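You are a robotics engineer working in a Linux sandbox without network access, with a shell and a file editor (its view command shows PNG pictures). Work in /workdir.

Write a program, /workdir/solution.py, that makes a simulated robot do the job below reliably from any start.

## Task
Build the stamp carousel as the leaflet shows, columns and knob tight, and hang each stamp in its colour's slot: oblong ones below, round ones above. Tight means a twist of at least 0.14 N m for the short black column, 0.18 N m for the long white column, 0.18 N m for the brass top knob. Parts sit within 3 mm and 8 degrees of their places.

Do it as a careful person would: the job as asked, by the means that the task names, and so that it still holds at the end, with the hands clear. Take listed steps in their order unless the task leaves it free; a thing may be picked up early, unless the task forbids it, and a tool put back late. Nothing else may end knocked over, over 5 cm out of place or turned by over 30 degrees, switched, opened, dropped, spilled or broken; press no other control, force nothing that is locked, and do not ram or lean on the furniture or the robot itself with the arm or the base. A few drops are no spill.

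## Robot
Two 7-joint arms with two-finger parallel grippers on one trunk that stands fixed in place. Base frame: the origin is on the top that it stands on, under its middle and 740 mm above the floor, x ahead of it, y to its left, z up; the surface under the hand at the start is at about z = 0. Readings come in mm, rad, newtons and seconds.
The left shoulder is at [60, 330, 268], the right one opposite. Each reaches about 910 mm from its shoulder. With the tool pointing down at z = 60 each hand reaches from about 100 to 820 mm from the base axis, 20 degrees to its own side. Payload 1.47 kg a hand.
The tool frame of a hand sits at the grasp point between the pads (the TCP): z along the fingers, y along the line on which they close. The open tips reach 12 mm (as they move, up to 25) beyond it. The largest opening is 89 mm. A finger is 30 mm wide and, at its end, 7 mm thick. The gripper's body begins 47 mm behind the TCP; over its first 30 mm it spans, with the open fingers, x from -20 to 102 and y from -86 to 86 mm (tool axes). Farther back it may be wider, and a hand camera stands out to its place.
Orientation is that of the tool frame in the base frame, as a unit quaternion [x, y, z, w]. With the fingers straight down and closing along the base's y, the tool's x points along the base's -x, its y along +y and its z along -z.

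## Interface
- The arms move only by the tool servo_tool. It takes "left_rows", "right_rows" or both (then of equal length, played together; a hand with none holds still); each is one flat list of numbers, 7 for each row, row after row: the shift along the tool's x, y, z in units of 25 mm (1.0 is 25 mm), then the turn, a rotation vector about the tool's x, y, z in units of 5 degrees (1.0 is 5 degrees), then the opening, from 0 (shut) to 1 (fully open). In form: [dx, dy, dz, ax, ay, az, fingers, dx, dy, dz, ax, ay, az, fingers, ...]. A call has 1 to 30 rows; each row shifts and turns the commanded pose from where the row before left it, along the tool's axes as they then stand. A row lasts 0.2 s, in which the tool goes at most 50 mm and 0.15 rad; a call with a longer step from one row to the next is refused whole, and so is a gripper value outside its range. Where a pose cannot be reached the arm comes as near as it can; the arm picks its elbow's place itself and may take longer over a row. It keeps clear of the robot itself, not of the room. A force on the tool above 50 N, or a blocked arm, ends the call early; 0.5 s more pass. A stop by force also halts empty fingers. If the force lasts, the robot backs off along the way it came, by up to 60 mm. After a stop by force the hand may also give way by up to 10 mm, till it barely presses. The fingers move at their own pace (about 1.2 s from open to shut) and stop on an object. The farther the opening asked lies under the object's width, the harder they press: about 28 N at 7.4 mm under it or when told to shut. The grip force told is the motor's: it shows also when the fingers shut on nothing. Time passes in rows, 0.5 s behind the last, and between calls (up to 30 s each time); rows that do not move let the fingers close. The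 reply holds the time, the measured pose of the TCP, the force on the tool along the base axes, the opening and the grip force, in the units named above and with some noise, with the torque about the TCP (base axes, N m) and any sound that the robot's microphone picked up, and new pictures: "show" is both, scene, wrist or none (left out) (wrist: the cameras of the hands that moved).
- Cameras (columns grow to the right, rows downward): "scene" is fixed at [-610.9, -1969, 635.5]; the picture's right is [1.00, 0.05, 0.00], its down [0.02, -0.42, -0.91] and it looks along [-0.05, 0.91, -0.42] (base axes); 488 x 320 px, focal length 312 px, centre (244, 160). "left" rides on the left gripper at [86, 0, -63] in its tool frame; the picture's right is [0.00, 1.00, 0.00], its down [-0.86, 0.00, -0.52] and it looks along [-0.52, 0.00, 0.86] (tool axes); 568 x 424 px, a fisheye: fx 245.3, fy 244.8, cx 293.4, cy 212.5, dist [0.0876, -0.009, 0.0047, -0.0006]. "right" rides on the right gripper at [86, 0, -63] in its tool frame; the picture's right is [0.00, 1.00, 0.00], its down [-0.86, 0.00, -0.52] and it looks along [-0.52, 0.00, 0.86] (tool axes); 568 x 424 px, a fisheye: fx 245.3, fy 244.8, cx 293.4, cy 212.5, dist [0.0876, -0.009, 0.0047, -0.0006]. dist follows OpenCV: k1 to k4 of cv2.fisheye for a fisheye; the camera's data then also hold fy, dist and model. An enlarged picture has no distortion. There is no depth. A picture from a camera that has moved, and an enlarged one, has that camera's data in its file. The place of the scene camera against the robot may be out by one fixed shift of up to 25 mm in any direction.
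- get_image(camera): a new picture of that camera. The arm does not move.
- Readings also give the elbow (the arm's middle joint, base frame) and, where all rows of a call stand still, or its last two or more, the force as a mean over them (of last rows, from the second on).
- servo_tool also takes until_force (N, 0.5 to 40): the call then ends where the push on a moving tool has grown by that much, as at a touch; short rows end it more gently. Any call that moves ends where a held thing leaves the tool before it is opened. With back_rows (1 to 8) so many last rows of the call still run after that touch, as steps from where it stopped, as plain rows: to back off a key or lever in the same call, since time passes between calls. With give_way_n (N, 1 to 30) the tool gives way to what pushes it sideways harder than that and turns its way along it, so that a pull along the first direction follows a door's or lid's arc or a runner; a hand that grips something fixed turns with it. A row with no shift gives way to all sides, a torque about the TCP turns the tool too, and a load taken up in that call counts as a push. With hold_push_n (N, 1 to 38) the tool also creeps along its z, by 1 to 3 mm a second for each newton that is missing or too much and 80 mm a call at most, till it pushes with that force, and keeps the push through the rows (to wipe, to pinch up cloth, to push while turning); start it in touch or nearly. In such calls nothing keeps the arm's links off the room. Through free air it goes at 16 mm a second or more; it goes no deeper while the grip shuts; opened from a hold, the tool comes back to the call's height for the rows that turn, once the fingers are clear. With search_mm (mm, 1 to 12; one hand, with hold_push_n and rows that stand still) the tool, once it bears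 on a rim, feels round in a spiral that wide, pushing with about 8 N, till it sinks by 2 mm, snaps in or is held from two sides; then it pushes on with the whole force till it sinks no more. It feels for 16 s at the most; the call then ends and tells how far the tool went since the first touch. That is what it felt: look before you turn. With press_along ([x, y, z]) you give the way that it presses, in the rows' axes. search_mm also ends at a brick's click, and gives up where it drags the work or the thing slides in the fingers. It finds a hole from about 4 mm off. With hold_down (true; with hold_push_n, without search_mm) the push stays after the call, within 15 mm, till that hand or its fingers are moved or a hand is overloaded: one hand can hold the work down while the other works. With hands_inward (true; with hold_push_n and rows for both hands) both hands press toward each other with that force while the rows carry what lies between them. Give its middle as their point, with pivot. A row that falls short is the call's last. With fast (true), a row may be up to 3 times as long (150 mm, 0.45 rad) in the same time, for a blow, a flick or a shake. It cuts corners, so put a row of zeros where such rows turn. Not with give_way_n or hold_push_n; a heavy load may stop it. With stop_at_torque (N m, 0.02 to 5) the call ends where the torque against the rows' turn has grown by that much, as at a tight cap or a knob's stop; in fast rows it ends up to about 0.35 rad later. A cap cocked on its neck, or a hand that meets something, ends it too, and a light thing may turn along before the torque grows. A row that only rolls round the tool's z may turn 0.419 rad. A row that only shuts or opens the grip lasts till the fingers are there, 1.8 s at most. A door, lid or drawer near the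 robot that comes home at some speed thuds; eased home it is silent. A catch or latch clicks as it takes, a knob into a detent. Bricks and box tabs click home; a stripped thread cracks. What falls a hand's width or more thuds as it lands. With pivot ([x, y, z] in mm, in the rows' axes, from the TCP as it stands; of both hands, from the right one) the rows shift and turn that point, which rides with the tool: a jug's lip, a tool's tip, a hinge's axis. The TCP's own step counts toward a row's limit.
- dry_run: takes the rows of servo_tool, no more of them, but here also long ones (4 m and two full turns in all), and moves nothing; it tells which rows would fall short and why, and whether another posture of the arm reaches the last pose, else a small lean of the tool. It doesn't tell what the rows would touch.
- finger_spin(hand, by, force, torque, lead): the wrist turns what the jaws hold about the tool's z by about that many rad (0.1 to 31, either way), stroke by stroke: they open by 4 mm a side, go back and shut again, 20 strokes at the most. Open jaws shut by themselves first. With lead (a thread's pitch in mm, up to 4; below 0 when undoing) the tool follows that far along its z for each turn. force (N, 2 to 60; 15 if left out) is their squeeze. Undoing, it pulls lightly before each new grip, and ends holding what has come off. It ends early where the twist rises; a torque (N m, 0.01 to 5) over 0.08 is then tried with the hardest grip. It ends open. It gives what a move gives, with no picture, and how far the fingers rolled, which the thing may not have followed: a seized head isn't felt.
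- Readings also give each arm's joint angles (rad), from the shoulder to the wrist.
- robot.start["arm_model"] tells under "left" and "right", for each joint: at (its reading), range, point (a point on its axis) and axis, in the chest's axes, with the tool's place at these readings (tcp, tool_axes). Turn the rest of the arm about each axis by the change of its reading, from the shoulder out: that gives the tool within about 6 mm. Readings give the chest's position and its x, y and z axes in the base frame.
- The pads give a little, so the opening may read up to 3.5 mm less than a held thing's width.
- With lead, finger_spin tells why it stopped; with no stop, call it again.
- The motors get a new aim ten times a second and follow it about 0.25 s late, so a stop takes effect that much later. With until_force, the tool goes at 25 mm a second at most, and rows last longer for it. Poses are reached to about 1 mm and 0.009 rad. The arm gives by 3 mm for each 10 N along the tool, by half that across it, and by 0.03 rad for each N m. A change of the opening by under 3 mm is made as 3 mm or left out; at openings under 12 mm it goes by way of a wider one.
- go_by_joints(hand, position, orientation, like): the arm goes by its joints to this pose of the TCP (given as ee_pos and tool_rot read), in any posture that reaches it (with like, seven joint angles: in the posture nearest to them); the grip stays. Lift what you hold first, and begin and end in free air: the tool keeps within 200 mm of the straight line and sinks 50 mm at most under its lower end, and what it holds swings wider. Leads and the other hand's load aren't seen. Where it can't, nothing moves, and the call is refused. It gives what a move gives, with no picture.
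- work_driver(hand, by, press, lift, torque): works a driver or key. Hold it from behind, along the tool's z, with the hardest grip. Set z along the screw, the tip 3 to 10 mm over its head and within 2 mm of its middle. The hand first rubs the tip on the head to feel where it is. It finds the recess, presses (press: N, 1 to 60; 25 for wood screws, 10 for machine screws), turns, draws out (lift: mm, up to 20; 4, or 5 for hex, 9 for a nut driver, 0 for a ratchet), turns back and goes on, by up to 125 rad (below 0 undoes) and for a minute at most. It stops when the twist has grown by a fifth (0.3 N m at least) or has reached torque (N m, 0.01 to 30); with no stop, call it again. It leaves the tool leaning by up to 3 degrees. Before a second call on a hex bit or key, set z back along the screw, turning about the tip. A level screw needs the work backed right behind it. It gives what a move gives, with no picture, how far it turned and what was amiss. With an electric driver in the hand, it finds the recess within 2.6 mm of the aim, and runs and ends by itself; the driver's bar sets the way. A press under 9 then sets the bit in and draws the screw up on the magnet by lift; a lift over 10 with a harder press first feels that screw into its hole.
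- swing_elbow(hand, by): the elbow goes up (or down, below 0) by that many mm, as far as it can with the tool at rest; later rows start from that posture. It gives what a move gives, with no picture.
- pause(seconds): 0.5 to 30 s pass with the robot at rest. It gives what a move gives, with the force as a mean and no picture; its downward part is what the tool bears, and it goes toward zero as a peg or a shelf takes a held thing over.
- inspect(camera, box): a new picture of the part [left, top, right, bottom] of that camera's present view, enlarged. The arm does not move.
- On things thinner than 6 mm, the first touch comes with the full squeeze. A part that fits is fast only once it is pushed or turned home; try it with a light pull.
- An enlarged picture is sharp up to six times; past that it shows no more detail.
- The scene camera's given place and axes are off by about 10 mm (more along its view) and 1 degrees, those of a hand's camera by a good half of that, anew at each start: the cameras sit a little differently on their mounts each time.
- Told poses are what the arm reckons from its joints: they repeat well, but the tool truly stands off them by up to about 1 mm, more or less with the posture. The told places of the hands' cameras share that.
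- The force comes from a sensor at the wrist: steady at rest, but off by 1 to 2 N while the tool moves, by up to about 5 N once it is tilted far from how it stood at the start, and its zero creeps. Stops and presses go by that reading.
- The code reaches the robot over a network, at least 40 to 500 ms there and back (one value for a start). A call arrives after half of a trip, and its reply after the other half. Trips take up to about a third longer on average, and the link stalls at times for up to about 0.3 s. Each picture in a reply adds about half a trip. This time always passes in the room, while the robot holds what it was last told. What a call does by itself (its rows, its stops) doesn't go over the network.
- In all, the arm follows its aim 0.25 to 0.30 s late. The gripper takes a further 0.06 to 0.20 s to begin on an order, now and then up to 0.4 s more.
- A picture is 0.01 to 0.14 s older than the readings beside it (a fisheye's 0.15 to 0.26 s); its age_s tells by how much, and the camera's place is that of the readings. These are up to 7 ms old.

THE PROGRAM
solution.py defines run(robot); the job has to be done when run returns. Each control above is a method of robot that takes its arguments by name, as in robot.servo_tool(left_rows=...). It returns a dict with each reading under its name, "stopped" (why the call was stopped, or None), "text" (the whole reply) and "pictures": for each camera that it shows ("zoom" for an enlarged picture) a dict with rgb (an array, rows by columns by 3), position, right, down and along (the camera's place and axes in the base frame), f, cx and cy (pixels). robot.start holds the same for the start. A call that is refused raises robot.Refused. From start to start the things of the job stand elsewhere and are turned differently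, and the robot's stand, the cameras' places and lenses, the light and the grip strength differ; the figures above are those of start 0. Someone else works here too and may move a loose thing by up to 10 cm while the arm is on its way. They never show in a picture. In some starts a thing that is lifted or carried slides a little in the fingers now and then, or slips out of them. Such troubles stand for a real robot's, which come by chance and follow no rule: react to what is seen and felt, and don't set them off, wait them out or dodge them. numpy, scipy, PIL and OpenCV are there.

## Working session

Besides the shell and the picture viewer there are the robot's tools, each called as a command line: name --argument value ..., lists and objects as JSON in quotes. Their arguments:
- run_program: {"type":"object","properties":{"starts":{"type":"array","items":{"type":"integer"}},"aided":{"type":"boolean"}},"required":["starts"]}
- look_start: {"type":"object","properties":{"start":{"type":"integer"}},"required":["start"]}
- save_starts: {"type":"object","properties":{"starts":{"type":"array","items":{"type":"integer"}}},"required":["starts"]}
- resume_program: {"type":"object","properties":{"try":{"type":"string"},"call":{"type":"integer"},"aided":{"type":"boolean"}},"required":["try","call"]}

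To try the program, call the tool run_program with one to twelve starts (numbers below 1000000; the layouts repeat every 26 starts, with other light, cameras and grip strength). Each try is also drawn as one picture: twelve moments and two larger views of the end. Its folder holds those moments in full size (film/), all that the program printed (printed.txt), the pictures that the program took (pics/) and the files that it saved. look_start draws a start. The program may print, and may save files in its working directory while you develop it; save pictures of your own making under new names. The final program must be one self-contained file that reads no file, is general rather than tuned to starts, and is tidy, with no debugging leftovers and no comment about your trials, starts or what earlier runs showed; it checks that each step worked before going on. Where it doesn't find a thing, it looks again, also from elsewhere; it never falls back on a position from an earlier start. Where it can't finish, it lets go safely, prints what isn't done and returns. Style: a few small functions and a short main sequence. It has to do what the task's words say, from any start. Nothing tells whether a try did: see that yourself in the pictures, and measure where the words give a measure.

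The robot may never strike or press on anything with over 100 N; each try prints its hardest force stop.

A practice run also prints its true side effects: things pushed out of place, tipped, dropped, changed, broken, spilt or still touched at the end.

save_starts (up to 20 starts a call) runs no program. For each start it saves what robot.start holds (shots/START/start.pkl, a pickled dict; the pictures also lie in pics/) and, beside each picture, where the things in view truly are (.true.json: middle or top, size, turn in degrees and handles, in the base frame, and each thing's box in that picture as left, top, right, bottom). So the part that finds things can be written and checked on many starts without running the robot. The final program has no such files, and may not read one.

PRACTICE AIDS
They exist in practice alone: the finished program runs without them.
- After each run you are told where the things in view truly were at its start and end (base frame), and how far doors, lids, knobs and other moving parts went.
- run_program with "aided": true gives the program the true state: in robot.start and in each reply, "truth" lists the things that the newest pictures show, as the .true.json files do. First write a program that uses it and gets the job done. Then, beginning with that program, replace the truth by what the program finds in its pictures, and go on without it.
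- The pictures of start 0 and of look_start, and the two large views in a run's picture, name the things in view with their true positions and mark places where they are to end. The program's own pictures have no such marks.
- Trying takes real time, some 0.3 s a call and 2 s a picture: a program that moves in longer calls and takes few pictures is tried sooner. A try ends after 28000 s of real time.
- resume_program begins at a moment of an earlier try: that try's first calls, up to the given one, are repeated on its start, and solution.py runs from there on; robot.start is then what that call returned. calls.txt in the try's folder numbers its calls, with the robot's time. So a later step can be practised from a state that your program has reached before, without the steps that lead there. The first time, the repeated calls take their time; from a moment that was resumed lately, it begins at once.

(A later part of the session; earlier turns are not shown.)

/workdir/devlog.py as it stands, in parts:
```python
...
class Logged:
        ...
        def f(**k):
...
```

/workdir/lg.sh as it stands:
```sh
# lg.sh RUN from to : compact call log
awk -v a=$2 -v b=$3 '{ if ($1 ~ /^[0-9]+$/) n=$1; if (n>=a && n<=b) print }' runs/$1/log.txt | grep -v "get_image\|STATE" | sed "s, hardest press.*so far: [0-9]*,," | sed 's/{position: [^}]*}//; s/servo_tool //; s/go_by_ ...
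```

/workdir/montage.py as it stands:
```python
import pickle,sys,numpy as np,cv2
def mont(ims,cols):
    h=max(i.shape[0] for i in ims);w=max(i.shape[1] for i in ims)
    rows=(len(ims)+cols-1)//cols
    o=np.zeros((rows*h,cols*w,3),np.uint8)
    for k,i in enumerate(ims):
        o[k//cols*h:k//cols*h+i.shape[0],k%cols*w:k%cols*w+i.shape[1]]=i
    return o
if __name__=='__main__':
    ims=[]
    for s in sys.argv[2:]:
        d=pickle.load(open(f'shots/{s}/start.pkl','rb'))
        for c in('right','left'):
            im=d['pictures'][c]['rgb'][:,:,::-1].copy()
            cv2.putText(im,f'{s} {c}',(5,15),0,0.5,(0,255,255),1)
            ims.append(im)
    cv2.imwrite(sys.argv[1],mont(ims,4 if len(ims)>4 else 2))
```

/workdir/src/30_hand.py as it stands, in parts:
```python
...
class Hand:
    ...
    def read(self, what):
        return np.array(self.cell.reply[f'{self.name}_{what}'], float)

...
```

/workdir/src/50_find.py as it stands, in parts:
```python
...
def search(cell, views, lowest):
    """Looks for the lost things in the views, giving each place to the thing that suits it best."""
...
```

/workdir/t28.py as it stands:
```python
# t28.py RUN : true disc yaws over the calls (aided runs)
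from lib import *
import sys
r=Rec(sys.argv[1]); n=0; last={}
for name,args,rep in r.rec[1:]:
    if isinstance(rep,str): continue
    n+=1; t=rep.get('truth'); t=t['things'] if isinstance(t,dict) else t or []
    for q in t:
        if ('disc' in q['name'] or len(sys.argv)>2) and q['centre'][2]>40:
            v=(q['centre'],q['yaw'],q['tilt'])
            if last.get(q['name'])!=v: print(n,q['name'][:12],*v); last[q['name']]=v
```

```bash
cd /workdir; cat src/60_plan.py; cat src/80_main.py
```

```text
# ---------------------------------------------------------------- planning

ANGLES = np.radians(sorted(range(-165, 181, 15), key=abs))
EIGHTHS = np.radians([0, 45, -45, 90, -90, 135, -135])
LEANS, TILTS = (0, 0.26, -0.26, 0.47, -0.47, 0.62, -0.62), (0, 0.2, -0.2, 0.38, -0.38)
CARRY = 85  # the height at which fingers and loads pass over the things on the table
RUN_UP = 30  # from how far out a stamp is pushed
# What a grasp is asked for, in turn: the margin with which it leads on to the seat, if it has to; its leans, its own
# margin and the play beside each finger.
ANY_GRASP = [(None, LEANS[:1], 12, 9), (None, LEANS[:1], 6, 6), (None, LEANS[1:], 6, 6), (None, LEANS, 2, 4)]
DIRECT_GRASP = [(8, LEANS[:1], 12, 9), (8, LEANS[:1], 6, 6), (8, LEANS[1:], 6, 6), (2, LEANS, 6, 6)]
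BEST_GRASP = [*DIRECT_GRASP, *ANY_GRASP[:3], (2, LEANS, 2, 4), ANY_GRASP[3]]


class Pick:
    """How a hand goes about taking a thing."""

    def __init__(self, hand, thing, tool, width, play):
        self.hand, self.thing, self.width, self.opening = hand, thing, width, round(width + 2 * play)
        self.hold = tool.inverse() @ thing.pose
        top = (placed(thing.pose, thing.kind.balls) @ [0, 0, 1, 1]).max()
        self.back = max(top + 20, CARRY) - (tool @ [0, 0, fingertip(width)])[2]
        self.posture = None

    def tool(self, share=0.0):
        """The tool's pose at the thing as it now lies, or that share of the way back to where it hovers."""
        return (self.thing.pose @ self.hold.inverse()).nudged([0, 0, -share * self.back])


def at_tips(point, axes, width):
    """The tool's pose when its fingertips, shut on that width, are at the point."""
    return Pose(point, axes).nudged([0, 0, -fingertip(width)])


def grasps(hand, thing, leans, play):
    """Tool poses that take hold of a thing, each with the width closed on; the handiest come first."""
    kind, pose = thing.kind, thing.pose
    if pose.axis[2] > 0.9:
        wish = pose.yaw if kind.labels else bearing(pose.p - hand.arm.shoulder)
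        for shallow, lean, angle in product((1, 0)[:1 + thing.hangs], leans, ANGLES):
            aside = shallow * 14 * np.sin(lean)  # brings the thing toward the fingers' lower corners
            point = pose @ [0, 0, kind.tips + shallow * (15 - abs(aside)) * abs(np.sin(lean))]
            yield at_tips(point, down(wish + angle) @ turn(Y, lean), kind.width).nudged(aside * X), kind.width
        return
    for lean, tilt, way, at in product(leans, TILTS[:1 if kind.labels else None], (-1, 1), kind.sides):
        axes, middle = down(bearing(way * pose.axis)) @ turn(X, tilt) @ turn(Y, lean), pose @ [0, 0, at]
        width = np.ptp(kind.parts[0].corners @ pose.R.T @ axes[:, 1])
        depth = middle[2] - 1.5 - (width / 2 + play + 7) * abs(np.sin(tilt)) - 15 * abs(np.sin(lean))
        if depth > 2:
            yield at_tips(middle - depth * axes[:, 2] / axes[2, 2], axes, width), width


def can_be_offered(thing, hold):
    """Whether the load is held from the side, with its top away from the camera and free for the other hand."""
    gripped_at = (hold.inverse() @ [0, 0, fingertip(thing.kind.width) - 11])[2]
    return hold.axis[0] < -0.8 and hold.axis[2] > -0.12 and gripped_at < thing.kind.tips - 11


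def leads_to_seat(cell, pick, margin):
    """Whether a thing that is picked up so can be seated without being put down again."""
    hold = pick.hold
    case = pick.hand, pick.thing, margin, *np.rint(20 * hold.R[:, 0 if pick.thing.keyed else 2:]).flat
    if case not in cell.verdicts:
        cell.verdicts[case] = plan_seat(cell, pick.hand, pick.thing, hold, [margin])
    return cell.verdicts[case] or can_be_offered(pick.thing, hold)


def plan_pick(cell, thing, demands, extra=()):
    solids = Solids(cell.fixed(thing, thing.mounted and thing.support) + list(extra))
    for (onward, leans, margin, play), hand in product(demands, cell.nearest_hands(thing.pose.p)):
        for tool, width in grasps(hand, thing, leans, play):
            pick = Pick(hand, thing, tool, width, play)
            if not onward or leads_to_seat(cell, pick, onward):
                way = [pick.tool(1), pick.tool(0.5), tool, tool + CARRY * Z]
                pick.posture = hand.reach(way, solids, hand_balls(pick.opening), margin)
                if pick.posture is not None:
                    return pick
    return None


def crowds(cell, thing):
    """Whether a thing stands where the stamps go in, or could not be taken once the carousel is built."""
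    distance, base = apart(thing.pose.p, cell.base.pose.p), cell.base.pose
    if thing.mounted or distance > 220:
        return False
    if thing.pose.axis[2] > 0.9 and distance < max(140, 110 + thing.kind.radius):
        return True
    return not plan_pick(cell, thing, ANY_GRASP[1:3], [(base + 78 * Z, (97, 36)), (base + 168 * Z, (68, 55))])


def choose_pick(cell, thing):
    """The pick of that thing, or of one that has to be put aside first."""
    others = sorted([other for other in cell.loose() if other is not thing and not other.mounted],
                    key=lambda other: apart(other.pose.p, thing.pose.p))
    crowding = [other for other in others if thing is not cell.things[1] and crowds(cell, other)]
    hemming = [other for other in others if apart(other.pose.p, thing.pose.p) < 130 + other.kind.radius]
    for choice in [*crowding, thing, *hemming]:
        pick = plan_pick(cell, choice, BEST_GRASP if choice is thing else ANY_GRASP)
        if pick:
            if choice in hemming and choice not in crowding:
                cell.kept_clear.append((Pose(thing.pose.p), (130, 50)))
            return pick
    lose(thing)
    raise Trouble(f'no hand gets at the {thing.name}')


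def tool_for(spot, rest, hold, yaw):
    """The tool's pose, facing that way, for its load to rest so at the spot."""
    tool = rest @ hold.inverse()
    return upright(spot, yaw - tool.yaw) @ tool


def seating_tool(thing, hold, yaw):
    return thing.place @ hold.inverse() if thing.keyed else tool_for(thing.place.p, Pose(), hold, yaw)


def way_in(thing):
    """The shifts from its place by which a thing comes to it, the farthest first."""
    out = thing.place.R[:, 0]
    mouth = (26 + thing.kind.parts[0].half[0]) * out + 14 * Z
    return [mouth + 31 * Z, mouth, 14 * Z] if thing.hangs else [50 * Z]


def held_well(thing, hold):
    """Whether a part to be screwed on is held along its axis, and any other part well above what it will rest on."""
    if thing.twist:
        return -hold.axis[2] > np.cos(0.08)
    corners = hold.inverse() @ [(x, 0, fingertip(thing.kind.width)) for x in (-15, 15)]
    return -hold.axis[2] > 0.75 and corners[:, 2].min() > thing.kind.tips - 2.5


def plan_seat(cell, hand, thing, hold, margins=(8, 1)):
    """The posture and pose from which a hand can seat a thing that it holds so, or None."""
    if not held_well(thing, hold):
        return None
    wish = thing.place.yaw if thing.hangs else bearing(thing.place.p - hand.arm.shoulder)
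    solids, end = cell.solids(thing, thing.support), hand_balls(thing.kind.width + 9)
    for margin, angle in product(margins, ANGLES[:1 if thing.keyed else None]):
        tool = seating_tool(thing, hold, wish + angle)
        way = [tool + shift for shift in way_in(thing)] + [tool]
        if thing.twist:
            way += [tool.nudged([0, 0, 0], [0, 0, roll]) for roll in (1, 2, 1, 0, -1, -2)]
        posture = hand.reach(way, solids, end, margin)
        if posture is not None:
            return posture, way[0]
    return None


def plan_push(cell, stamp):
    """The hand, posture and last pose for pushing in a stamp that hangs right, but short of its slot's end; or None."""
    place, off = stamp.place, stamp.place.inverse() @ stamp.pose
    if stamp.hangs and (np.abs(off.p) < [12, 3, 2]).all() and stamp.faces_right(stamp.pose):
        for quarter, hand, lean in product((0, 1, -1, 2), cell.nearest_hands(place.p), (0.26, 0.47, 0.62)):
            touch = place.nudged([11, 0, 54], lean * Y)
            tool = at_tips(touch @ [7 if quarter % 2 else 15, 0, 0], touch.R @ down(quarter * np.pi / 2), 0)
            posture = hand.reach([tool + RUN_UP * place.R[:, 0], tool], cell.solids(stamp), hand_balls(0), 3)
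            if posture is not None:
                return hand, posture, tool
    return None


def plan_handover(cell, giver):
    """Where a hand offers its load, low and over a clear spot, and the postures of both arms for it; or None."""
    if not can_be_offered(giver.load, giver.hold):
        return None
    solids, axes = cell.solids(), frame(np.array([0, -giver.side, -1]), np.array([0, giver.side, -1]))
    spots = np.array(list(product((250, 330, 410), range(-200, 201, 50), (170, 230, 300))))
    costs = [spot[2] + abs(spot[1]) / 4 - min(200, apart(spot, cell.base.pose.p)) for spot in spots]
    for spot in spots[np.argsort(costs)]:
        offer = Pose(spot, axes)
        first = giver.reach([offer, offer.nudged([0, 0, -60])], solids, giver.end_balls(), 25)
        if first is not None:
            tool, rival = taking_tool(giver.load, offer @ giver.hold), giver.berth(first, hand_balls(26)) - [0, 0, 0, 23]
            second = giver.other.reach([tool.nudged([0, 0, -75]), tool], solids, hand_balls(46), 25, rival)
            if second is not None:
                return offer, first, second
    return None


def taking_tool(thing, pose):
    return at_tips(pose @ [0, 0, thing.kind.tips], frame(-pose.axis, X), thing.kind.width)


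def free_spots(cell, hand, radius, enough):
    """Spots on the table, at least 40 mm apart; roomy ones that both arms reach come first."""
    spots = cell.middle + np.mgrid[-175:176:25, -500:501:25, 0:1].reshape(3, -1).T
    taken = Solids(cell.fixed()[1:] + cell.kept_clear + [(cell.base.pose, (135, 50))])
    room = taken.gap(np.c_[spots + 8 * Z, np.full(len(spots), radius)])
    reaches = cdist(spots[:, :2], [other.arm.shoulder[:2] for other in cell.hands])
    costs = (4 * (np.abs(reaches - 445) - 175).clip(0).sum(1) - 6 * room.clip(None, enough)
             + np.linalg.norm(spots - hand.pose.p, axis=1) / 4 + RANDOM.uniform(0, 40, len(spots)))
    while room.max() > 8:
        spot = spots[np.argmin(np.where(room > 8, costs, np.inf))]
        room[np.linalg.norm(spots - spot, axis=1) < 40] = 0
        yield spot


def ways_down(cell, hand):
    """Postures above, and the tool's poses at, spots where a hand can put its load down standing or as it lay."""
    kind, standing = hand.load.kind, hand.hold.axis[2] < -0.75
    rest = Pose() if standing else hand.load.last_seen - hand.load.last_seen @ [0, 0, kind.height / 2] * [1, 1, 0]
    solids, end = cell.solids(), np.vstack([hand_balls(round(hand.width + 14)), hand.end_balls()])
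    for spot in free_spots(cell, hand, *((kind.radius, 50) if standing else (kind.height / 2, 100))):
        for angle in EIGHTHS:
            tool = tool_for(spot, rest, hand.hold, bearing(spot - hand.arm.shoulder) + angle)
            posture = hand.reach([tool + CARRY * Z, tool + CARRY / 2 * Z, tool + 2 * Z], solids, end, 8)
            if posture is not None:
                yield posture, tool
                if standing:
                    break


def plan_set_down(cell, hand):
    """A way to put the load down, if possible so that it can be taken straight to its seat from there."""
    thing, ways = hand.load, list(islice(ways_down(cell, hand), 40))
    for posture, tool in ways if thing.support.seated else ():
        thing.pose = tool @ hand.hold
        pick, thing.pose = plan_pick(cell, thing, DIRECT_GRASP[1:]), None
        if pick:
            return posture, tool
    if not ways:
        raise Trouble(f'there is no room to put the {thing.name} down')
    return ways[0]


# ---------------------------------------------------------------- the job

def advance(cell, thing):
    """Takes the next step toward having that thing seated."""
    hand, lost = cell.carrier(), [other for other in cell.lost() if other is thing or not other.sought]
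    if cell.shaken:
        find_carousel(cell)
    elif not hand and lost:
        locate(cell, lost[0])
    elif not hand and thing.kind.labels and thing.label < 0.8:
        find_label(cell, thing)
    elif not hand and (plan := plan_push(cell, thing)):
        push_home(cell, *plan, thing)
    elif not hand:
        take(cell, choose_pick(cell, thing))
    elif hand.load is thing and hand.misfits < 2 and (plan := plan_seat(cell, hand, thing, hand.hold)):
        seat(cell, hand, *plan)
    elif hand.load is thing and hand.misfits < 2 and (plan := plan_handover(cell, hand)):
        hand_over(cell, hand, *plan)
    else:
        set_down(cell, hand)


def back_off(cell):
    """Draws the hands back from whatever went wrong, the empty one first."""
    for hand in sorted(cell.hands, key=lambda hand: bool(hand.load)):
        if hand.rest is not None and hand.pose.p[2] < 340:
            if not hand.load and hand.opening == 0:
                hand.grip(hand.width + 14)
            hand.withdraw(40)


def attempt(cell, step, *arguments):
    """Runs a step; tells whether it went without trouble."""
    try:
        step(cell, *arguments)
        return True
    except Trouble as trouble:
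        print(f'Trying again: {trouble}.')
        return step is not back_off and attempt(cell, back_off) and False


def see_to(cell, thing):
    """Works on a thing till it is seated or too much has gone wrong; tells whether it is seated."""
    steps = troubles = 0
    cell.kept_clear.clear()
    for hand in cell.hands:
        hand.barred.clear()
    while not thing.seated and steps < 30 and troubles < 10:
        steps, troubles = steps + 1, troubles + (not attempt(cell, advance, thing))
    return thing.seated


def build(cell):
    """Seats the things in their order, till all are there at a last look or one cannot be seated."""
    for _ in range(3):
        if not all(see_to(cell, thing) for thing in cell.things):
            return
        if attempt(cell, check_all) and all(thing.seated for thing in cell.things):
            return


def leave(cell):
    if cell.carrier():
        set_down(cell, cell.carrier())
    for hand in cell.hands:
        hand.park()


def run(robot):
    cell = Cell(robot)
    if any(attempt(cell, survey) for _ in range(3)):
        attempt(cell, make_room)
        build(cell)
        any(attempt(cell, leave) for _ in range(3))
    left = [thing.name for thing in cell.things if not thing.seated]
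    print('Not done: ' + ', '.join(left) if left else 'The carousel is built and all stamps hang in their slots.')
```

```bash
cd /workdir; cat src/70_steps.py; sh lg.sh 047_start94 70 130
```

```text
# ---------------------------------------------------------------- the steps of the job

PITCH = 1.25
COLUMN_TORQUE, KNOB_TORQUE = 0.35, 0.25  # the columns get more, so that they do not turn on when the knob is tightened


def make_room(cell):
    """Draws the base a little away from an arm's foot if it stands too close to that for every slot to be reached."""
    base, solids = cell.base, Solids(cell.fixed(cell.base)[1:])
    away = base.pose.p - cell.nearest_hands(base.pose.p)[0].arm.shoulder
    if np.hypot(*away[:2]) > 230 or not (pick := plan_pick(cell, base, ANY_GRASP[:2])):
        return
    shift = max((36 * heading(bearing(away) + angle) for angle in ANGLES[:7]),
                key=lambda shift: min(10, solids.gap(placed(base.pose + shift, BASE.balls)).min()))
    hand, cell.shaken = pick.hand, True
    go_to(pick)
    reach_for(pick)
    hand.grip(0)
    hand.slide(hand.aim + shift, speed=20, until_force=25)
    cell.move_carousel(base, base.pose + (hand.pose.p - pick.tool().p) * [1, 1, 0])
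    hand.grip(pick.opening)
    hand.withdraw(CARRY)


def go_to(pick):
    pick.hand.other.park()
    pick.hand.grip(pick.opening)
    pick.hand.travel(pick.posture, pick.tool(1))


def reach_for(pick):
    pick.hand.slide(pick.tool(1))
    if pick.hand.slide(pick.tool(), until_force=3):
        raise Trouble(f'the fingers touched something on their way to the {pick.thing.name}')


def take(cell, pick):
    """Takes hold of a thing and, unless it is on its thread, lifts it clear."""
    hand, thing, mounted = pick.hand, pick.thing, pick.thing.mounted
    go_to(pick)
    view = hand.look()
    check_target(cell, view, thing, 8)
    review(cell, view)
    reach_for(pick)
    check_target(cell, hand.look(), thing, 4)
    if apart(pick.tool().p, hand.pose.p) > 1.2:
        hand.slide(hand.aim + (pick.tool().p - hand.pose.p) * [1, 1, 0])
    hand.close_on(thing, thing.pose, pick.width)
    if mounted and thing.twist:
        tighten(cell, hand)
        return check_seat(cell, hand, thing)
    tool = hand.aim
    for shift in way_in(thing)[::-1] if mounted else [CARRY * Z]:
        hand.slide(tool + shift, speed=40 if mounted else 120)


def hand_over(cell, giver, offer, first, second):
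    """Passes a thing that was picked up lying to the other hand, which takes it along its axis."""
    taker, thing = giver.other, giver.load
    giver.misfits += 1
    taker.park()
    giver.travel(first, offer)
    check_hold(cell, giver.look(), giver)
    pose = giver.pose @ giver.hold
    tool = taking_tool(thing, pose)
    taker.grip(thing.kind.width + 20)
    taker.travel(second, tool.nudged([0, 0, -75]))
    if taker.slide(tool, until_force=4):
        raise Trouble(f'the fingers touched something on their way to the {thing.name}')
    giver.feel()
    taker.close_on(thing, pose, thing.kind.width, excess=9)  # if it is askew, it squares up once the giver lets go
    giver.load = None
    giver.grip(giver.width + 22)
    giver.withdraw(60)
    giver.park()


def set_down(cell, hand):
    thing = hand.load
    hand.other.park()
    posture, tool = plan_set_down(cell, hand)
    hand.travel(posture, tool + CARRY * Z)
    view, rest = hand.look(), tool @ hand.hold
    check_hold(cell, view, hand)
    review(cell, view)
    if (tool @ hand.hold).axis @ rest.axis < 0.97:
        raise Trouble(f'the {thing.name} has swung round in the fingers')
    if not hand.slide(tool + 22 * Z, until_force=3):
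        hand.slide(tool - 6 * Z, speed=10, until_force=3)
    early = (hand.pose @ hand.hold).p[2] > rest.p[2] + 9
    if early and hand.misfits < 4:
        hand.misfits += 1
        cell.kept_clear.append((Pose(rest.p), (60, 50)))
        raise Trouble(f'something is in the way of the {thing.name}')
    hand.give_up_load()
    thing.pose = None if early else rest
    hand.grip(hand.width + 14)
    hand.withdraw(CARRY)


def seat(cell, hand, posture, above):
    """Brings the load to its place on the carousel and fits it there."""
    thing = hand.load
    hand.other.park()
    hand.travel(posture, above)
    view = hand.look()
    check_hold(cell, view, hand)
    if thing.hangs or thing.twist:
        check_carousel(cell, view, thing.support)
    posture, above = plan_seat(cell, hand, thing, hand.hold) or (None, None)
    if above and alike(above, hand.pose) and np.abs(posture - hand.q)[:4].max() < 0.4:
        hand.slide(above)
        (hang if thing.hangs else screw_on if thing.twist else slip_on)(cell, hand, above - way_in(thing)[0])
        check_seat(cell, hand, thing)


def misfit(cell, hand):
    cell.shaken, hand.misfits = True, hand.misfits + 1
    return Trouble(f'the {hand.load.name} does not go into its place')


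def feel_for_stud(hand):
    hand.rows([STILL] * 3, hold_push_n=10, search_mm=5, press_along=(hand.pose.R.T @ -Z).tolist())


def slip_on(cell, hand, tool):
    """Lowers a disc over the stud of its column, which has a thin tip and then a shoulder, and turns it true."""
    disc, touched = hand.load, hand.slide(tool - 5 * Z, speed=15, until_force=2.5)
    for _ in range(3):
        if hand.pose.p[2] > tool.p[2] + 4:
            feel_for_stud(hand)
    if not touched or hand.pose.p[2] > tool.p[2] + 10:
        hand.slide(hand.aim + 40 * Z, speed=40)
        raise misfit(cell, hand)
    hand.give_up_load()
    if find_on_carousel(cell, [hand.look()], disc):
        spin = np.clip(wrap(disc.place.yaw - disc.pose.yaw), -0.25, 0.25)
        hand.slide(upright(disc.place.p, spin) @ (hand.pose - disc.place.p))
        disc.pose = disc.last_seen = upright(disc.pose.p, disc.pose.yaw + spin)
    hand.grip(hand.width + 14)


def screw_on(cell, hand, tool):
    """Lowers a part onto its stud and gives it a first turn; a light pull tells whether the thread has taken."""
    hand.slide(tool + 14 * Z, until_force=3)
    for retry in (False, True, True):
        if not hand.slide(hand.aim - 15 * Z, speed=8, until_force=3):
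            break
        if retry:
            feel_for_stud(hand)
        hand.slide(hand.aim.nudged([0, 0, 0.2], 0.6 * Z))
        height = hand.pose.p[2]
        if hand.slide(hand.aim + 8 * Z, speed=5, until_force=3) and hand.pose.p[2] < height + 3:
            return tighten(cell, hand)
    raise misfit(cell, hand)


def tighten(cell, hand):
    """Spins the part home, and then tries it with the full grip for the twist that it holds."""
    thing = hand.load
    torque = KNOB_TORQUE if thing.kind is KNOB else COLUMN_TORQUE
    hand.give_up_load()
    for _ in range(5):
        reply = cell.call('finger_spin', hand=hand.name, by=31, force=15, torque=torque, lead=PITCH)
        hand.aim, hand.opening = hand.pose, hand.width
        if reply and reply['stopped'] and holds_twist(hand, thing.twist + 0.04):
            thing.tight = True
            return
    raise Trouble(f'the {thing.name} does not get tight')


def holds_twist(hand, twist):
    """Grips the part and turns it on by a few small steps; tells whether it resists with that twist."""
    if hand.q[6] > 2.5:
        hand.slide(hand.aim.nudged([0, 0, 0], -0.5 * Z))
    opening, idle = hand.opening, hand.read('ft_torque')[2]
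    hand.grip(0)
    for _ in range(8):
        hand.rows([(np.zeros(3), 0.035 * Z), STILL, STILL])
        if held := hand.read('ft_torque')[2] - idle >= twist:
            break
    hand.grip(opening)
    return held


def hang(cell, hand, tool):
    """Slides a stamp's neck in to the end of its slot, and lowers its head onto the disc."""
    (out, side, _), (above, mouth, inside) = hand.load.place.R.T, way_in(hand.load)
    for aside in np.outer([0, 2.5, -2.5], side):
        if hand.slide(tool + aside + mouth, until_force=3):
            raise misfit(cell, hand)
        if not hand.slide(tool + aside + inside + 5 * out, speed=12, until_force=4):
            hand.slide(tool + aside + inside - 4 * out, speed=6, until_force=2.5)
        if (hand.pose.p - tool.p) @ out < 6:
            break
        hand.slide(tool + aside + mouth, speed=40)
    else:
        hand.slide(tool + above)
        raise misfit(cell, hand)
    rest = hand.pose - inside + 0.7 * out
    if not hand.slide(rest + 4 * Z, until_force=6):
        hand.slide(rest - 2 * Z, speed=8, until_force=2.5)
    hand.give_up_load()
    hand.grip(31)


def push_home(cell, hand, posture, tool, stamp):
    """Pushes a stamp to the end of its slot with a corner of the shut fingers."""
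    clear = tool + RUN_UP * stamp.place.R[:, 0]
    hand.other.park()
    hand.grip(0)
    hand.travel(posture, clear)
    hand.slide(tool, speed=10, until_force=2.5)
    hand.slide(clear)
    stamp.last_seen = stamp.place
    check_seat(cell, hand, stamp)


def check_seat(cell, hand, thing):
    """Looks at a thing that was just let go at its place, and draws the hand back."""
    view = hand.look()
    hand.withdraw(thing.kind.height - thing.kind.tips + 30)
    if not find_on_carousel(cell, [view], thing) or not thing.seated:
        cell.shaken = True
        if not thing.kind.is_plate:
            lose(thing)
        raise Trouble(f'the {thing.name} does not seem to sit right')
    if thing.twist:
        find_carousel(cell)
        cell.wound = thing.support.pose.yaw


def check_all(cell):
    """Looks the finished carousel over for stamps that have left their places and for threads that were turned back."""
    views = find_carousel(cell)
    for thing in cell.things:
        if thing.hangs and missing(cell, views, thing):
            lose(thing)
        elif thing.hangs:
            pose, quality = fit(views, thing, thing.pose, cell.screens(thing), IN_SLOT, thing.place.R)
            crept = (thing.place.inverse() @ pose).p[0]
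            if quality > SURE and crept > SLOT_PLAY:
                thing.pose, thing.seated = thing.place.nudged(crept * X), False
        elif thing.kind is KNOB and wrap(thing.support.pose.yaw - cell.wound) > np.radians(4):
            thing.seated = thing.tight = False


# fit check_target short black column q0.69 d[ 0.3 -0.1  0. ] w[ 0.   0.  -0.2] at[498.9 221.7  12.6]
71 146.6 L {n:1,o:0} p[477.3,226.4,31.3] F[0.4,0.7,-0.5] w25.5
72 148.2 L {n:4,d:[-0.0,16.9,-83.3],o:0} p[477.5,226.4,116.1] F[0.5,0.2,-1.6] w25.5
# == hand_over short black column left
73 149.5 go L  p[477.8,226.2,176.6] F[0.4,0.8,-1.6] w25.5 dq0.01 j[0.09,-0.09,0.07,2.31,0.26,0.91,-0.03]
74 153.2 go L  p[249.5,-200.7,170.2] F[0.3,0.1,-1.8] w25.5 dq0.07 j[1.2,0.14,0.07,2.24,1.57,0.21,1.35]
# fit check_hold short black column q0.64 d[ 0.  -0.3  0. ] w[0. 0. 0.] at[ 249.5 -198.7  141.2]
77 156.9 R {n:1,o:46} p[284.8,-455.0,355.5] F[-0.3,0.0,-0.1] w45.8
78 158.8 go R  p[249.3,-297.8,238.5] F[-0.3,0.1,0.1] w45.8 dq0.01 j[-0.67,-0.82,-0.0,2.77,0.59,1.7,-0.74]
79 162.7 R {uf:4,n:3,d:[0.0,-0.0,75.0],o:46} p[249.6,-244.8,185.4] F[-0.2,0.2,0.0] w45.8
80 164.4 R {n:1,o:0} p[249.6,-244.6,185.9] F[-0.6,2.7,1.9] w25.5
81 165.9 L {n:1,o:48} p[249.3,-200.0,170.1] F[0.3,0.5,-1.1] w47.9
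82 167.2 L {n:2,d:[0.0,0.0,-60.0],o:48} p[250.1,-157.1,212.6] F[0.6,0.3,-1.3] w47.9
83 169.3 go L  p[442.2,111.9,319.9] F[0.4,0.5,-0.5] w47.9 dq0.01 j[0.28,-0.42,0.02,2.35,0.66,0.92,0.78]
84 171.3 go L  p[271.0,475.1,356.1] F[0.2,0.6,-0.5] w47.9 dq0.01 j[-0.59,-0.75,-0.01,2.3,-0.0,1.59,0.0]
# == seat short black column right
85 174.1 go R  p[318.0,11.6,136.3] F[-0.6,0.1,0.0] w25.5 dq0.07 j[0.86,-0.01,0.06,2.34,0.01,0.82,-0.01]
# fit check_hold short black column q0.59 d[-2.7  0.2  1.1] w[ 0.3 -7.1 -0. ] at[313.5   8.2  72.6]
# fit check_carousel base q0.60 d[-0.3 -0.1  0. ] w[0. 0. 0.] at[317.3  12.8   0. ]
# == set_down short black column right
88 179.2 go R  p[467.1,135.6,148.5] F[-0.1,0.5,0.0] w25.5 dq0.01 j[0.86,0.48,-0.0,1.66,-0.0,0.88,-0.0]
# fit check_hold short black column q0.64 d[1.6 0.  5.6] w[ 0.1  3.1 -0. ] at[470.  141.   79.3]
91 184.5 R {uf:3,n:3,d:[-7.9,-0.1,62.5],o:0} p[466.7,135.0,85.3] F[-0.3,0.1,0.2] w25.5
92 188.0 R {uf:3,n:15,d:[-3.5,-0.0,27.8],o:0} p[467.3,135.6,65.9] F[0.2,0.1,0.4] w25.5 TOUCH13
93 189.4 R {n:1,o:40} p[467.3,135.6,65.8] F[0.0,0.0,0.0] w39.5
94 190.8 R {n:3,d:[0.0,0.0,-85.0],o:40} p[460.2,127.1,149.5] F[-0.4,0.4,0.4] w39.5
# == take short black column left at [467.7 138.    0. ] open 44 hold axis [-0.0, -0.0, -1.0] d -168
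95 192.7 go R  p[502.7,-254.1,302.8] F[0.0,0.1,-0.5] w39.5 dq0.01 j[0.16,-0.15,0.01,2.01,-0.0,1.22,-0.0]
96 195.3 go R  p[285.7,-454.5,356.2] F[-0.2,-0.1,0.2] w39.5 dq0.01 j[-0.5,-0.74,-0.0,2.3,-0.0,1.59,-0.0]
97 196.8 L {n:1,o:44} p[271.0,474.6,356.3] F[0.3,0.4,-0.5] w44.1
98 199.8 go L  p[467.7,138.7,130.9] F[0.3,0.6,-0.4] w44.1 dq0.10 j[0.34,0.07,0.1,2.26,-0.01,0.82,-0.26]
# fit check_target short black column q0.23 d[1.3 1.4 0. ] w[ 0. -0.  0.] at[469.  139.3   0. ]
# search short black column [472.4 141.8   0. ] ax[0. 0. 1.] yaw 0 lab 0.0 0.69* 0.18 0.18 0.12 0.12 0.10 0.10 0.00
# !! Trying again:the short black column is not where it was.
# == back_off 
101 203.8 L {n:2,d:[-0.0,-0.0,-40.0],o:44} p[467.6,137.7,170.6] F[0.0,0.6,-0.5] w44.1
# == take short black column left at [472.4 141.8   0. ] open 44 hold axis [0.0, 0.0, -1.0] d -40
102 204.8 L {n:1,o:44} p[467.5,137.8,170.6] F[0.0,0.6,-0.6] w44.1
103 206.0 go L  p[472.3,141.8,130.3] F[0.4,0.8,-0.5] w44.1 dq0.10 j[0.33,0.08,0.1,2.25,-0.01,0.81,-0.26]
# fit check_target short black column q0.73 d[-0.1  0.1  0. ] w[0. 0. 0.] at[472.3 141.9   0. ]
106 208.7 L {n:1,d:[-0.2,-0.0,0.0],o:44} p[472.5,142.0,130.7] F[0.4,0.6,-0.3] w44.1
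107 212.3 L {uf:3,n:3,d:[-0.0,-0.0,68.0],o:44} p[472.2,141.7,62.7] F[0.3,0.4,-0.1] w44.1
# fit check_target short black column q0.71 d[ 0.5 -0.2  0. ] w[0. 0. 0.] at[472.8 141.7   0. ]
110 215.7 L {n:1,o:0} p[472.3,141.7,62.9] F[0.3,0.3,-0.1] w25.5
111 217.2 L {n:4,d:[0.0,0.0,-85.0],o:0} p[472.0,142.0,147.7] F[0.4,0.4,-0.7] w25.5
# == seat short black column left
112 219.2 go L  p[316.3,12.4,136.8] F[0.1,0.7,-0.2] w0.0 dq0.02 j[0.88,-0.08,0.01,2.41,-0.01,0.8,0.02] stopped (left hand):the held thing left the tool; the commanded pos
# !! Trying again:the short black column slipped out of the fingers.
# == back_off 
113 220.6 L {n:1,o:14} p[316.7,12.6,136.7] F[0.1,0.7,-0.3] w14.0
114 221.8 L {n:2,d:[-0.0,0.0,-40.0],o:14} p[315.8,12.5,177.0] F[0.1,0.7,-0.5] w14.0
# == locate short black column
115 225.5 go L  p[317.0,12.1,203.6] F[-0.1,0.4,-0.8] w14.0 dq0.04 j[0.93,-0.18,-0.04,2.3,-0.01,1.01,-2.35]
118 230.0 go L  p[317.2,12.0,203.2] F[-0.1,0.5,-0.6] w14.0 dq0.03 j[0.86,-0.17,0.03,2.3,0.0,1.01,-0.78]
121 234.6 go L  p[317.2,11.8,203.7] F[0.0,0.5,-0.5] w14.0 dq0.09 j[0.8,-0.17,0.09,2.3,0.02,1.02,0.77]
124 239.1 go L  p[317.0,12.0,203.5] F[0.3,0.2,-0.6] w14.0 dq0.07 j[0.82,-0.18,0.06,2.3,0.01,1.01,2.34]
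# search short black column LOST 0.15 0.15 0.13 0.13 0.13 0.13 0.11
127 246.9 go L  p[405.5,432.0,299.8] F[0.3,0.3,-0.4] w14.0 dq0.03 j[-0.26,-0.41,-0.02,2.23,-0.01,1.31,-1.56]
130 251.3 go L  p[374.5,154.3,299.6] F[0.0,0.6,-0.3] w14.0 dq0.00 j[0.51,-0.4,0.0,2.23,0.0,1.31,-1.57]
```

```bash
cd /workdir; ls runs/047_start94 runs/047_start94/pics | head -60; python3 t28.py 047_start94 | tail -12; cat lib.py
```

```text
runs/047_start94:
calls.txt
film
film.png
log.txt
pics
printed.txt
rec.pkl
solution.py
states.pkl

runs/047_start94/pics:
000_left.json
000_left.png
000_right.json
000_right.png
000_scene.json
000_scene.png
003_left.json
003_left.png
007_right.json
007_right.png
012_left.json
012_left.png
016_left.json
016_left.png
020_left.json
020_left.png
024_left.json
024_left.png
028_left.json
028_left.png
032_left.json
032_left.png
035_left.json
035_left.png
039_left.json
039_left.png
044_right.json
044_right.png
048_right.json
048_right.png
052_right.json
052_right.png
055_right.json
055_right.png
059_right.json
059_right.png
066_right.json
066_right.png
069_right.json
069_right.png
073_right.json
073_right.png
077_right.json
077_right.png
083_left.json
083_left.png
088_left.json
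088_left.png
import glob,pickle,json,time,os
exec(''.join(open(f).read() for f in sorted(glob.glob('/workdir/src/*.py'))))
np.set_printoptions(precision=1, suppress=True, linewidth=200)
from montage import mont
class Dummy:
    class Refused(Exception): pass
    def __init__(s,start): s.start=start
def shot(n): return Cell(Dummy(pickle.load(open(f'/workdir/shots/{n}/start.pkl','rb'))))
def draw(view,things,scale=2):
    im=cv2.resize(view.rgb[:,:,::-1],None,fx=scale,fy=scale,interpolation=cv2.INTER_CUBIC)
    for t,pose in things:
        for part in t.kind.parts+t.kind.marks+t.kind.notches+t.kind.labels:
            _,px,_=view.outline(pose@part.corners)
            for u in px[view.framed(px)]: cv2.circle(im,tuple(np.rint((u+.5)*scale-.5).astype(int).tolist()),1,(255,0,255),-1)
    return im
PAL=dict(table=(150,140,110),steel=None,wood=(140,80,30),red=(255,0,0),orange=(255,140,0),yellow=(255,255,0),green=(0,170,0),teal=(0,220,220),blue=(0,0,255),purple=(170,0,220),grey=(120,150,190),white=(255,255,255),black=(0,0,0))
def labelmap(view):
    im=np.full(view.rgb.shape,90,np.uint8)
    for k,c in PAL.items():
        if c: im[view.bits&BITS[k]>0]=c[::-1]
    im[(view.bits&BITS['white']>0)&(view.bits&BITS['grey']>0)]=(240,210,190)
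    return im
def explain(h,q):
    tool,near,far=h.arm.body(q); end=placed(tool,h.end_balls()); every=np.vstack([near[-4:],far,end]); g=h.cell.solids().gap(every)
    it=h.cell.fixed(); k=int(np.argmin([Solids([i]).gap(every).min() for i in it]))
    return dict(q=q.round(2).tolist(),p=tool.p.round().tolist(),solid=round(g.min()),which=(k,int(g.argmin())),self1=round(ball_gap(end,near)),self2=round(ball_gap(far[-5:],near)+30),rival=round(ball_gap(every,h.other.berth())))
_route=Hand.route
def route_dbg(s,goal,m):
    r=_route(s,goal,m)
    if not r and m<18: os.environ.get('V') and print('ROUTE FAIL',s.name,explain(s,s.q),explain(s,goal),sep='\n  ')
    return r
Hand.route=route_dbg
class Rec:
    def __init__(s,run):
        s.dir=sorted(glob.glob(f'/workdir/runs/{run}'))[-1]; s.rec=pickle.load(open(s.dir+'/rec.pkl','rb'))
        s.files=sorted([f for f in glob.glob(s.dir+'/pics/*.png') if '/000_' not in f],key=lambda f:int(os.path.basename(f).split('_')[0]))
        s.files=s.files[len(s.files)-sum(len(r['pictures']) for _,_,r in s.rec[1:] if not isinstance(r,str)):]
        s.start=s.rec[0][2]; s.shots=[]; reply=s.start; k=0; n=0
        for name,args,r in s.rec[1:]:
            if isinstance(r,str): continue
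            n+=1
            if 'left_ee_pos' in r: reply=r
            for cam,p in r['pictures'].items():
                s.shots.append((cam,reply,p,s.files[k],n)); k+=1
        s.last=reply
    def cell(s): return Cell(Dummy(s.start))
    def view(s,c,k):
        cam,reply,p,f,n=s.shots[k]; c.reply=reply
        v=View(c.hands[cam=='right'],dict(p,rgb=cv2.imread(f)[:,:,::-1].copy())); v.k=k; return v
def truth(n):
    out={}
    for h in('left','right'):
        for t in json.load(open(f'/workdir/shots/{n%26}/pics/000_{h}.true.json'))['things']: out[t['name'].replace('slotted ','')]=t
    return out
def report(c,n,finds=None):
    T=truth(n); o=[]
    for t in c.things[1:]:
        s=f'{t.name:20s}'
        if t.pose is None: s+=' LOST'
        else:
            s+=f' {t.pose.p.round()} ax{t.pose.axis.round(1)}'
            if t.name in T:
                tr=T[t.name]; s+=f" err{(t.pose.p[:2]-tr['centre'][:2])}"
                if 'oblong' in t.name: s+=' dyaw %.0f lab %.1f'%(np.degrees(wrap(t.pose.yaw-np.radians(tr['yaw']-90))),t.label)
                if 'disc' in t.name: s+=' dyaw %.1f'%np.degrees(wrap(t.pose.yaw-np.radians(tr['yaw'])))
        if finds: s+=' | '+' '.join('%.2f%s'%(r,'*' if p is t.pose else '' if p.axis[2]>.9 else 'L') for r,th,p in sorted(finds,key=lambda f:-f[0]) if th is t)
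        o.append(s)
    return '\n'.join(o)
def crop(view,things,centre,half=60,scale=5,labels=False):
    u,v=np.rint(view.project(np.array(centre,float))).astype(int); k=int(half)
    im=draw(view,things,scale); pad=k*scale
    im=cv2.copyMakeBorder(im,pad,pad,pad,pad,0); u=int(np.clip(u,0,567)); v=int(np.clip(v,0,423))
    out=im[v*scale:(v+2*k)*scale,u*scale:(u+2*k)*scale]
    if labels:
        lm=cv2.copyMakeBorder(cv2.resize(labelmap(view),None,fx=scale,fy=scale,interpolation=0),pad,pad,pad,pad,0)
        out=np.hstack([out,lm[v*scale:(v+2*k)*scale,u*scale:(u+2*k)*scale]])
    return out
def prepare(run,mid=None):
    r=Rec(run); c=r.cell()
    if mid is None:
        for k in range(5):
            q,p=base_in(c,r.view(c,k))
            if q>.4: break
        mid=p.p[:2]
    c.middle=np.array([*mid,0.]); c.base.pose=Pose(c.middle)
    vs=[r.view(c,k) for k in range(len(r.shots))]
    ps=[calibrate(c,h,[v for v in vs if v.hand is h]) for h in c.hands]
    c.base.pose=ps[0]; c.hands[1].bias=ps[1].p-ps[0].p
    return r,c,vs
def thing(c,name): return next(t for t in c.things if name in t.name)
def load_state(c,s):
    U=lambda p: None if p is None else Pose(p[0],np.array(p[1]))
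    c.middle=np.array(s['middle']); c.leaflet=np.array(s.get('leaflet') or c.middle+[219,-20,0])
    for t,(a,b,d,e,f) in zip(c.things,s['things']): t.pose,t.last_seen,t.seated,t.tight,t.label=U(a),U(b),d,e,f
    for h,(a,b,tc,d,e,f,g,i) in zip(c.hands,s['hands']):
        h.bias,h.mount,h.table_colour,h.aim,h.opening,h.load,h.hold,h.rest=np.array(a),np.array(b),np.float32(tc),U(d),e,f and c.things[f],U(g),np.array(i)
def states(run): return pickle.load(open(sorted(glob.glob(f'/workdir/runs/{run}'))[-1]+'/states.pkl','rb'))
def surveyed(run):
    r=Rec(run); c=r.cell(); S=states(run); n=min(k for k in S if isinstance(k,int)); load_state(c,S[n]); poses=[t.pose for t in c.things]
    for t in c.things[1:]: t.pose=None
    vs=[r.view(c,k) for k in range(len(r.shots)) if r.shots[k][4]<=n]
    for t,p in zip(c.things,poses): t.pose=p
    return r,c,vs
def fits(run):
    "yields (caller, thing, before, after, q, view) for the close fits of a run"
    r=Rec(run); c=r.cell()
    for k,v in states(run).items():
        if not isinstance(k,int):
            load_state(c,v[7]); yield k[0],v[1],thing(c,v[2]),Pose(v[3][0],np.array(v[3][1])),Pose(v[4][0],np.array(v[4][1])),v[5],(lambda k=v[6]-1:r.view(c,k)),c
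```

```bash
cd /workdir; ls runs/047_start94/pics/*.png | sed -n 28,45p; python3 - <<'E'
import glob,cv2,numpy as np
fs=sorted(glob.glob('runs/047_start94/pics/*.png'))
fs=[f for f in fs if 128<=int(f.split('/')[-1][:3])<=160]
print(fs)
ims=[cv2.imread(f) for f in fs[:4]]
cv2.imwrite('v/a.png',np.vstack([np.hstack(ims[:2]),np.hstack(ims[2:])]))
E
```

```text
runs/047_start94/pics/124_left.png
runs/047_start94/pics/129_left.png
runs/047_start94/pics/134_left.png
runs/047_start94/pics/143_left.png
runs/047_start94/pics/146_left.png
runs/047_start94/pics/149_left.png
runs/047_start94/pics/153_left.png
runs/047_start94/pics/156_left.png
runs/047_start94/pics/160_left.png
runs/047_start94/pics/163_left.png
runs/047_start94/pics/166_left.png
runs/047_start94/pics/170_left.png
runs/047_start94/pics/175_right.png
runs/047_start94/pics/179_right.png
runs/047_start94/pics/182_right.png
runs/047_start94/pics/185_right.png
runs/047_start94/pics/189_right.png
runs/047_start94/pics/195_left.png
['runs/047_start94/pics/129_left.png', 'runs/047_start94/pics/134_left.png', 'runs/047_start94/pics/143_left.png', 'runs/047_start94/pics/146_left.png', 'runs/047_start94/pics/149_left.png', 'runs/047_start94/pics/153_left.png', 'runs/047_start94/pics/156_left.png', 'runs/047_start94/pics/160_left.png']
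```

View /workdir/v/a.png

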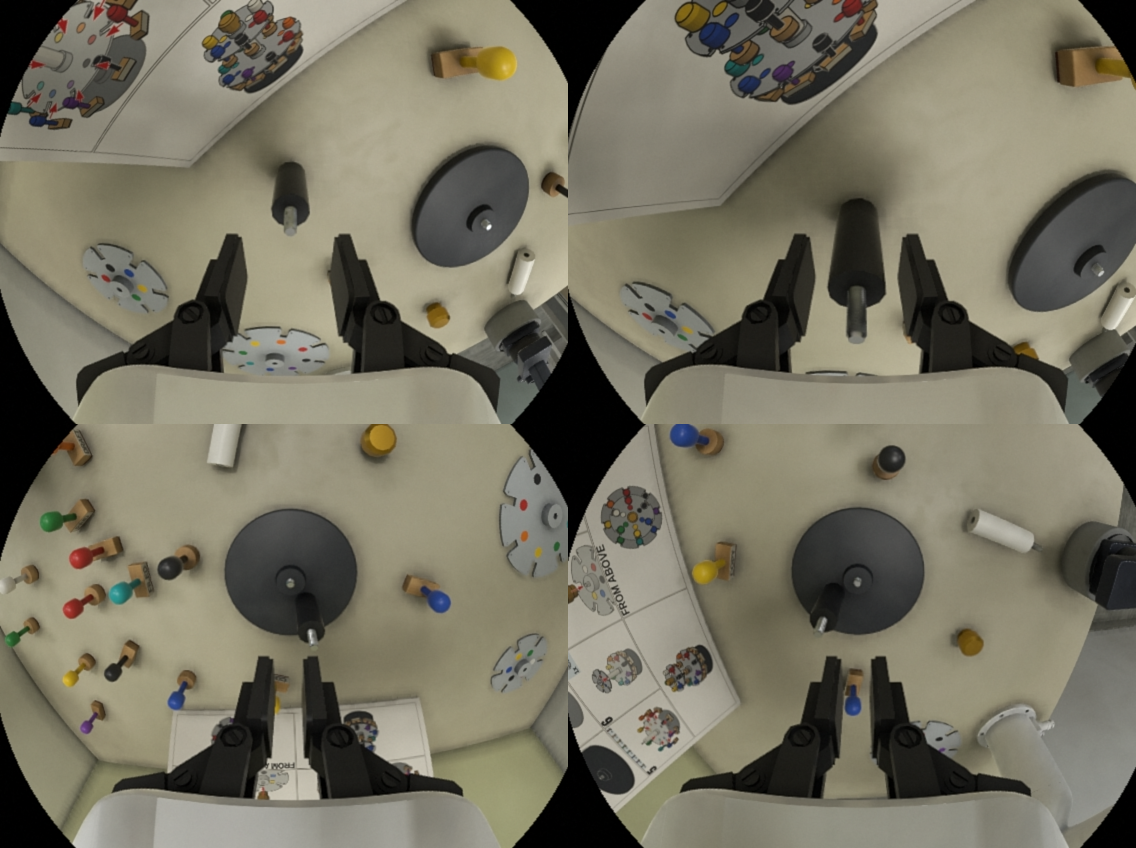

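```bash
cd /workdir; cat > t74.py <<'E'
import glob,re,pickle,numpy as np
for d in sorted(glob.glob('runs/0[2-9]*')):
    try: L=open(d+'/log.txt').read().split('\n')
    except: continue
    base=None
    for i,l in enumerate(L):
        m=re.search(r'(check_carousel base|find_carousel base|settle base).*at\[ *([-\d.]+) +([-\d.]+)',l)
        if m and base is None: base=np.array([float(m[2]),float(m[3])])
    step=''
    for i,l in enumerate(L):
        if l.startswith('# =='): step=l[5:40]
        if 'slipped out' in l:
            k=i-1
            while not re.match(r'\d',L[k]): k-=1
            p=re.search(r' p\[([-\d.]+), ?([-\d.]+), ?([-\d.]+)\]',L[k]); p=np.array([float(p[j]) for j in (1,2,3)])
            nxt=next((x for x in L[i:] if x.startswith('# search') and 'LOST' not in x),'')
            m=re.search(r'\[ *([-\d.]+) +([-\d.]+) +([-\d.]+) *\] ax\[([^]]*)\]',nxt)
            print(d[5:],L[k].split()[0],L[k].split()[2][:2],step.split(' at')[0][:32],'r=%.0f z=%.0f'%(np.hypot(*(p[:2]-base)) if base is not None else -1,p[2]), m and 'found r=%.0f ax %s'%(np.hypot(*(np.array([float(m[1]),float(m[2])])-base)) if base is not None else -1,m[4].split()[-1]))
E
python3 t74.py
```

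```text
034_start36 216 se take long white column right r=368 z=117 found r=350 ax 0.
040_start41 508 se take red round stamp right r=488 z=154 found r=488 ax 1.
041_start43 330 go seat green oblong stamp right r=95 z=310 found r=251 ax -0.2
041_start48 263 go seat yellow oblong stamp right r=471 z=161 found r=475 ax 1.
041_start48 370 se seat blue oblong stamp left r=91 z=130 found r=115 ax 0.
042_start52 533 go seat white round stamp right r=274 z=176 found r=373 ax -0.
042_start56 556 go seat red round stamp right r=208 z=173 found r=241 ax -0.
042_start56 718 go seat black round stamp right r=210 z=191 found r=251 ax -0.
042_start57 165 se take short black column right r=430 z=112 found r=456 ax 0.
042_start57 372 se take long white column right r=402 z=112 found r=375 ax 0.
042_start66 655 se take yellow round stamp left r=232 z=153 found r=253 ax -0.
042_start66 683 go hand_over yellow round stamp rig r=184 z=220 found r=151 ax -0.
046_start83 559 se seat teal oblong stamp left r=104 z=132 found r=108 ax 1.
046_start84 125 se take long white column right r=114 z=112 found r=97 ax 0.
046_start86 169 se take long white column left r=309 z=111 found r=346 ax 0.
047_start88 358 se seat yellow oblong stamp right r=107 z=130 found r=117 ax -0.2
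047_start94 112 go seat short black column left r=1 z=137 None
```

```bash
cd /workdir; sh lg.sh 041_start48 362 371; echo; sh lg.sh 046_start83 550 560; echo; sh lg.sh 047_start88 349 359
```

```text
362 853.2 L {n:1,o:0} p[107.5,6.0,69.3] F[0.1,0.0,0.4] w22.1
363 854.9 L {n:4,d:[0.0,0.0,-85.0],o:0} p[107.6,6.1,154.2] F[0.1,-0.6,-0.1] w22.1
# == seat blue oblong stamp left
364 857.4 go L  p[162.2,70.8,323.7] F[0.4,-0.4,0.0] w22.1 dq0.01 j[1.19,-0.69,0.0,2.36,0.0,1.48,-1.69]
365 859.8 go L  p[192.3,137.4,159.9] F[-0.1,-0.3,0.0] w22.1 dq0.02 j[0.99,-0.83,-0.02,2.9,-0.01,1.06,-2.93]
# fit check_hold blue oblong stamp q0.75 d[-1.6  0.2  0.2] w[-0.3 -1.6  1.1] at[194.4 136.   90.8]
# fit check_hold blue oblong stamp q0.73 d[-1.8  0.4  0.5] w[-0.7 -1.8  0.3] at[195.  136.   90.4]
# fit check_carousel large disc q0.68 d[-0.5  0.7  0. ] w[0.  0.  0.4] at[268.8  61.2  86. ]
368 862.8 L {n:1,d:[1.2,-0.1,-0.2],o:0,w:[0.0,2.0,-1.0]} p[191.4,138.2,159.9] F[0.1,-0.2,0.1] w22.1
369 864.8 L {uf:3,n:2,d:[-0.8,0.3,31.0],o:0} p[191.5,138.5,129.0] F[0.0,0.0,-0.2] w22.1
370 867.1 L {uf:4,n:13,d:[-30.5,-1.0,-0.8],o:0} p[204.5,124.7,129.5] F[0.1,-0.8,0.1] w0.0 stopped in row 9 (left hand):the held thing left the tool; the commanded pose is
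# !! Trying again:the blue oblong stamp slipped out of the fingers.
# == back_off 
371 868.5 L {n:1,o:14} p[204.6,124.7,129.5] F[-0.1,-0.8,0.4] w14.1

# fit check_target teal oblong stamp q0.76 d[-0.3  0.2  0. ] w[-0.  -0.  -1.2] at[345.9 -38.6   0. ]
552 1339.9 L {n:1,o:0} p[344.3,-41.0,72.2] F[0.6,-0.3,-0.7] w22.0
553 1341.7 L {n:4,d:[21.9,-0.0,-82.1],o:0} p[344.8,-40.2,157.6] F[0.9,0.1,-1.3] w22.0
# == seat teal oblong stamp left
554 1348.1 go L  p[186.9,247.1,163.3] F[0.7,0.1,-1.1] w22.0 dq0.02 j[0.36,-1.02,-0.02,2.95,0.14,1.43,-2.54]
# fit check_hold teal oblong stamp q0.64 d[ 0.  -0.6  0. ] w[-0.   0.   0.2] at[184.3 245.8  91.1]
# fit check_carousel large disc q0.69 d[ 0.2 -0.5  0. ] w[ 0.   0.  -0.1] at[184.1 137.1  86. ]
557 1351.7 L {n:1,d:[0.0,0.6,0.0],o:0} p[186.3,248.1,162.9] F[0.9,0.3,-1.3] w22.0
558 1353.9 L {uf:3,n:2,d:[-7.9,0.1,30.0],o:0} p[186.6,247.8,132.4] F[1.0,0.1,-0.9] w22.0
559 1355.4 L {uf:4,n:13,d:[8.2,-29.3,2.3],o:0} p[187.0,240.9,132.5] F[0.5,0.0,-0.6] w0.0 stopped in row 4 (left hand):the held thing left the tool; the commanded pose is 
# !! Trying again:the teal oblong stamp slipped out of the fingers.
# == back_off 
560 1356.7 L {n:1,o:14} p[187.1,240.8,132.5] F[0.5,0.5,-0.5] w14.0

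# fit check_target yellow oblong stamp q0.81 d[ 0.2 -0.4 -0. ] w[ 0.   0.  -0.4] at[247.8 -97.1  -0. ]
351 863.9 R {n:1,o:0} p[247.8,-95.1,69.6] F[-0.2,-0.2,0.9] w22.1
352 865.4 R {n:4,d:[0.0,0.0,-85.0],o:0} p[247.1,-95.7,153.7] F[-0.5,-0.2,0.0] w22.1
# == seat yellow oblong stamp right
353 867.2 go R  p[335.7,11.7,245.1] F[-0.3,0.0,0.0] w22.1 dq0.02 j[0.85,-0.11,0.04,2.11,0.02,1.14,1.64]
354 868.9 go R  p[425.0,106.8,159.8] F[-0.5,-0.1,0.0] w22.1 dq0.01 j[0.86,0.39,0.01,1.72,-0.0,1.03,0.89]
# fit check_hold yellow oblong stamp q0.73 d[ 0.  -0.2  0. ] w[ 0.  -0.   0.2] at[424.7 105.4  91. ]
# fit check_carousel large disc q0.63 d[-0.3  0.2  0. ] w[ 0.   0.  -0.2] at[315.9 107.6  86. ]
357 871.6 R {n:1,d:[0.0,0.2,0.0],o:0} p[424.4,106.5,160.6] F[-0.2,-0.1,0.2] w22.1
358 873.4 R {uf:3,n:2,d:[0.0,-0.1,31.0],o:0} p[424.4,105.9,129.5] F[-0.4,0.3,0.3] w0.0 stopped in row 2 (right hand):the held thing left the tool; the commanded pose is n
# !! Trying again:the yellow oblong stamp slipped out of the fingers.
# == back_off 
359 874.7 R {n:1,o:14} p[424.7,106.0,129.6] F[-0.1,0.1,0.5] w14.1
```

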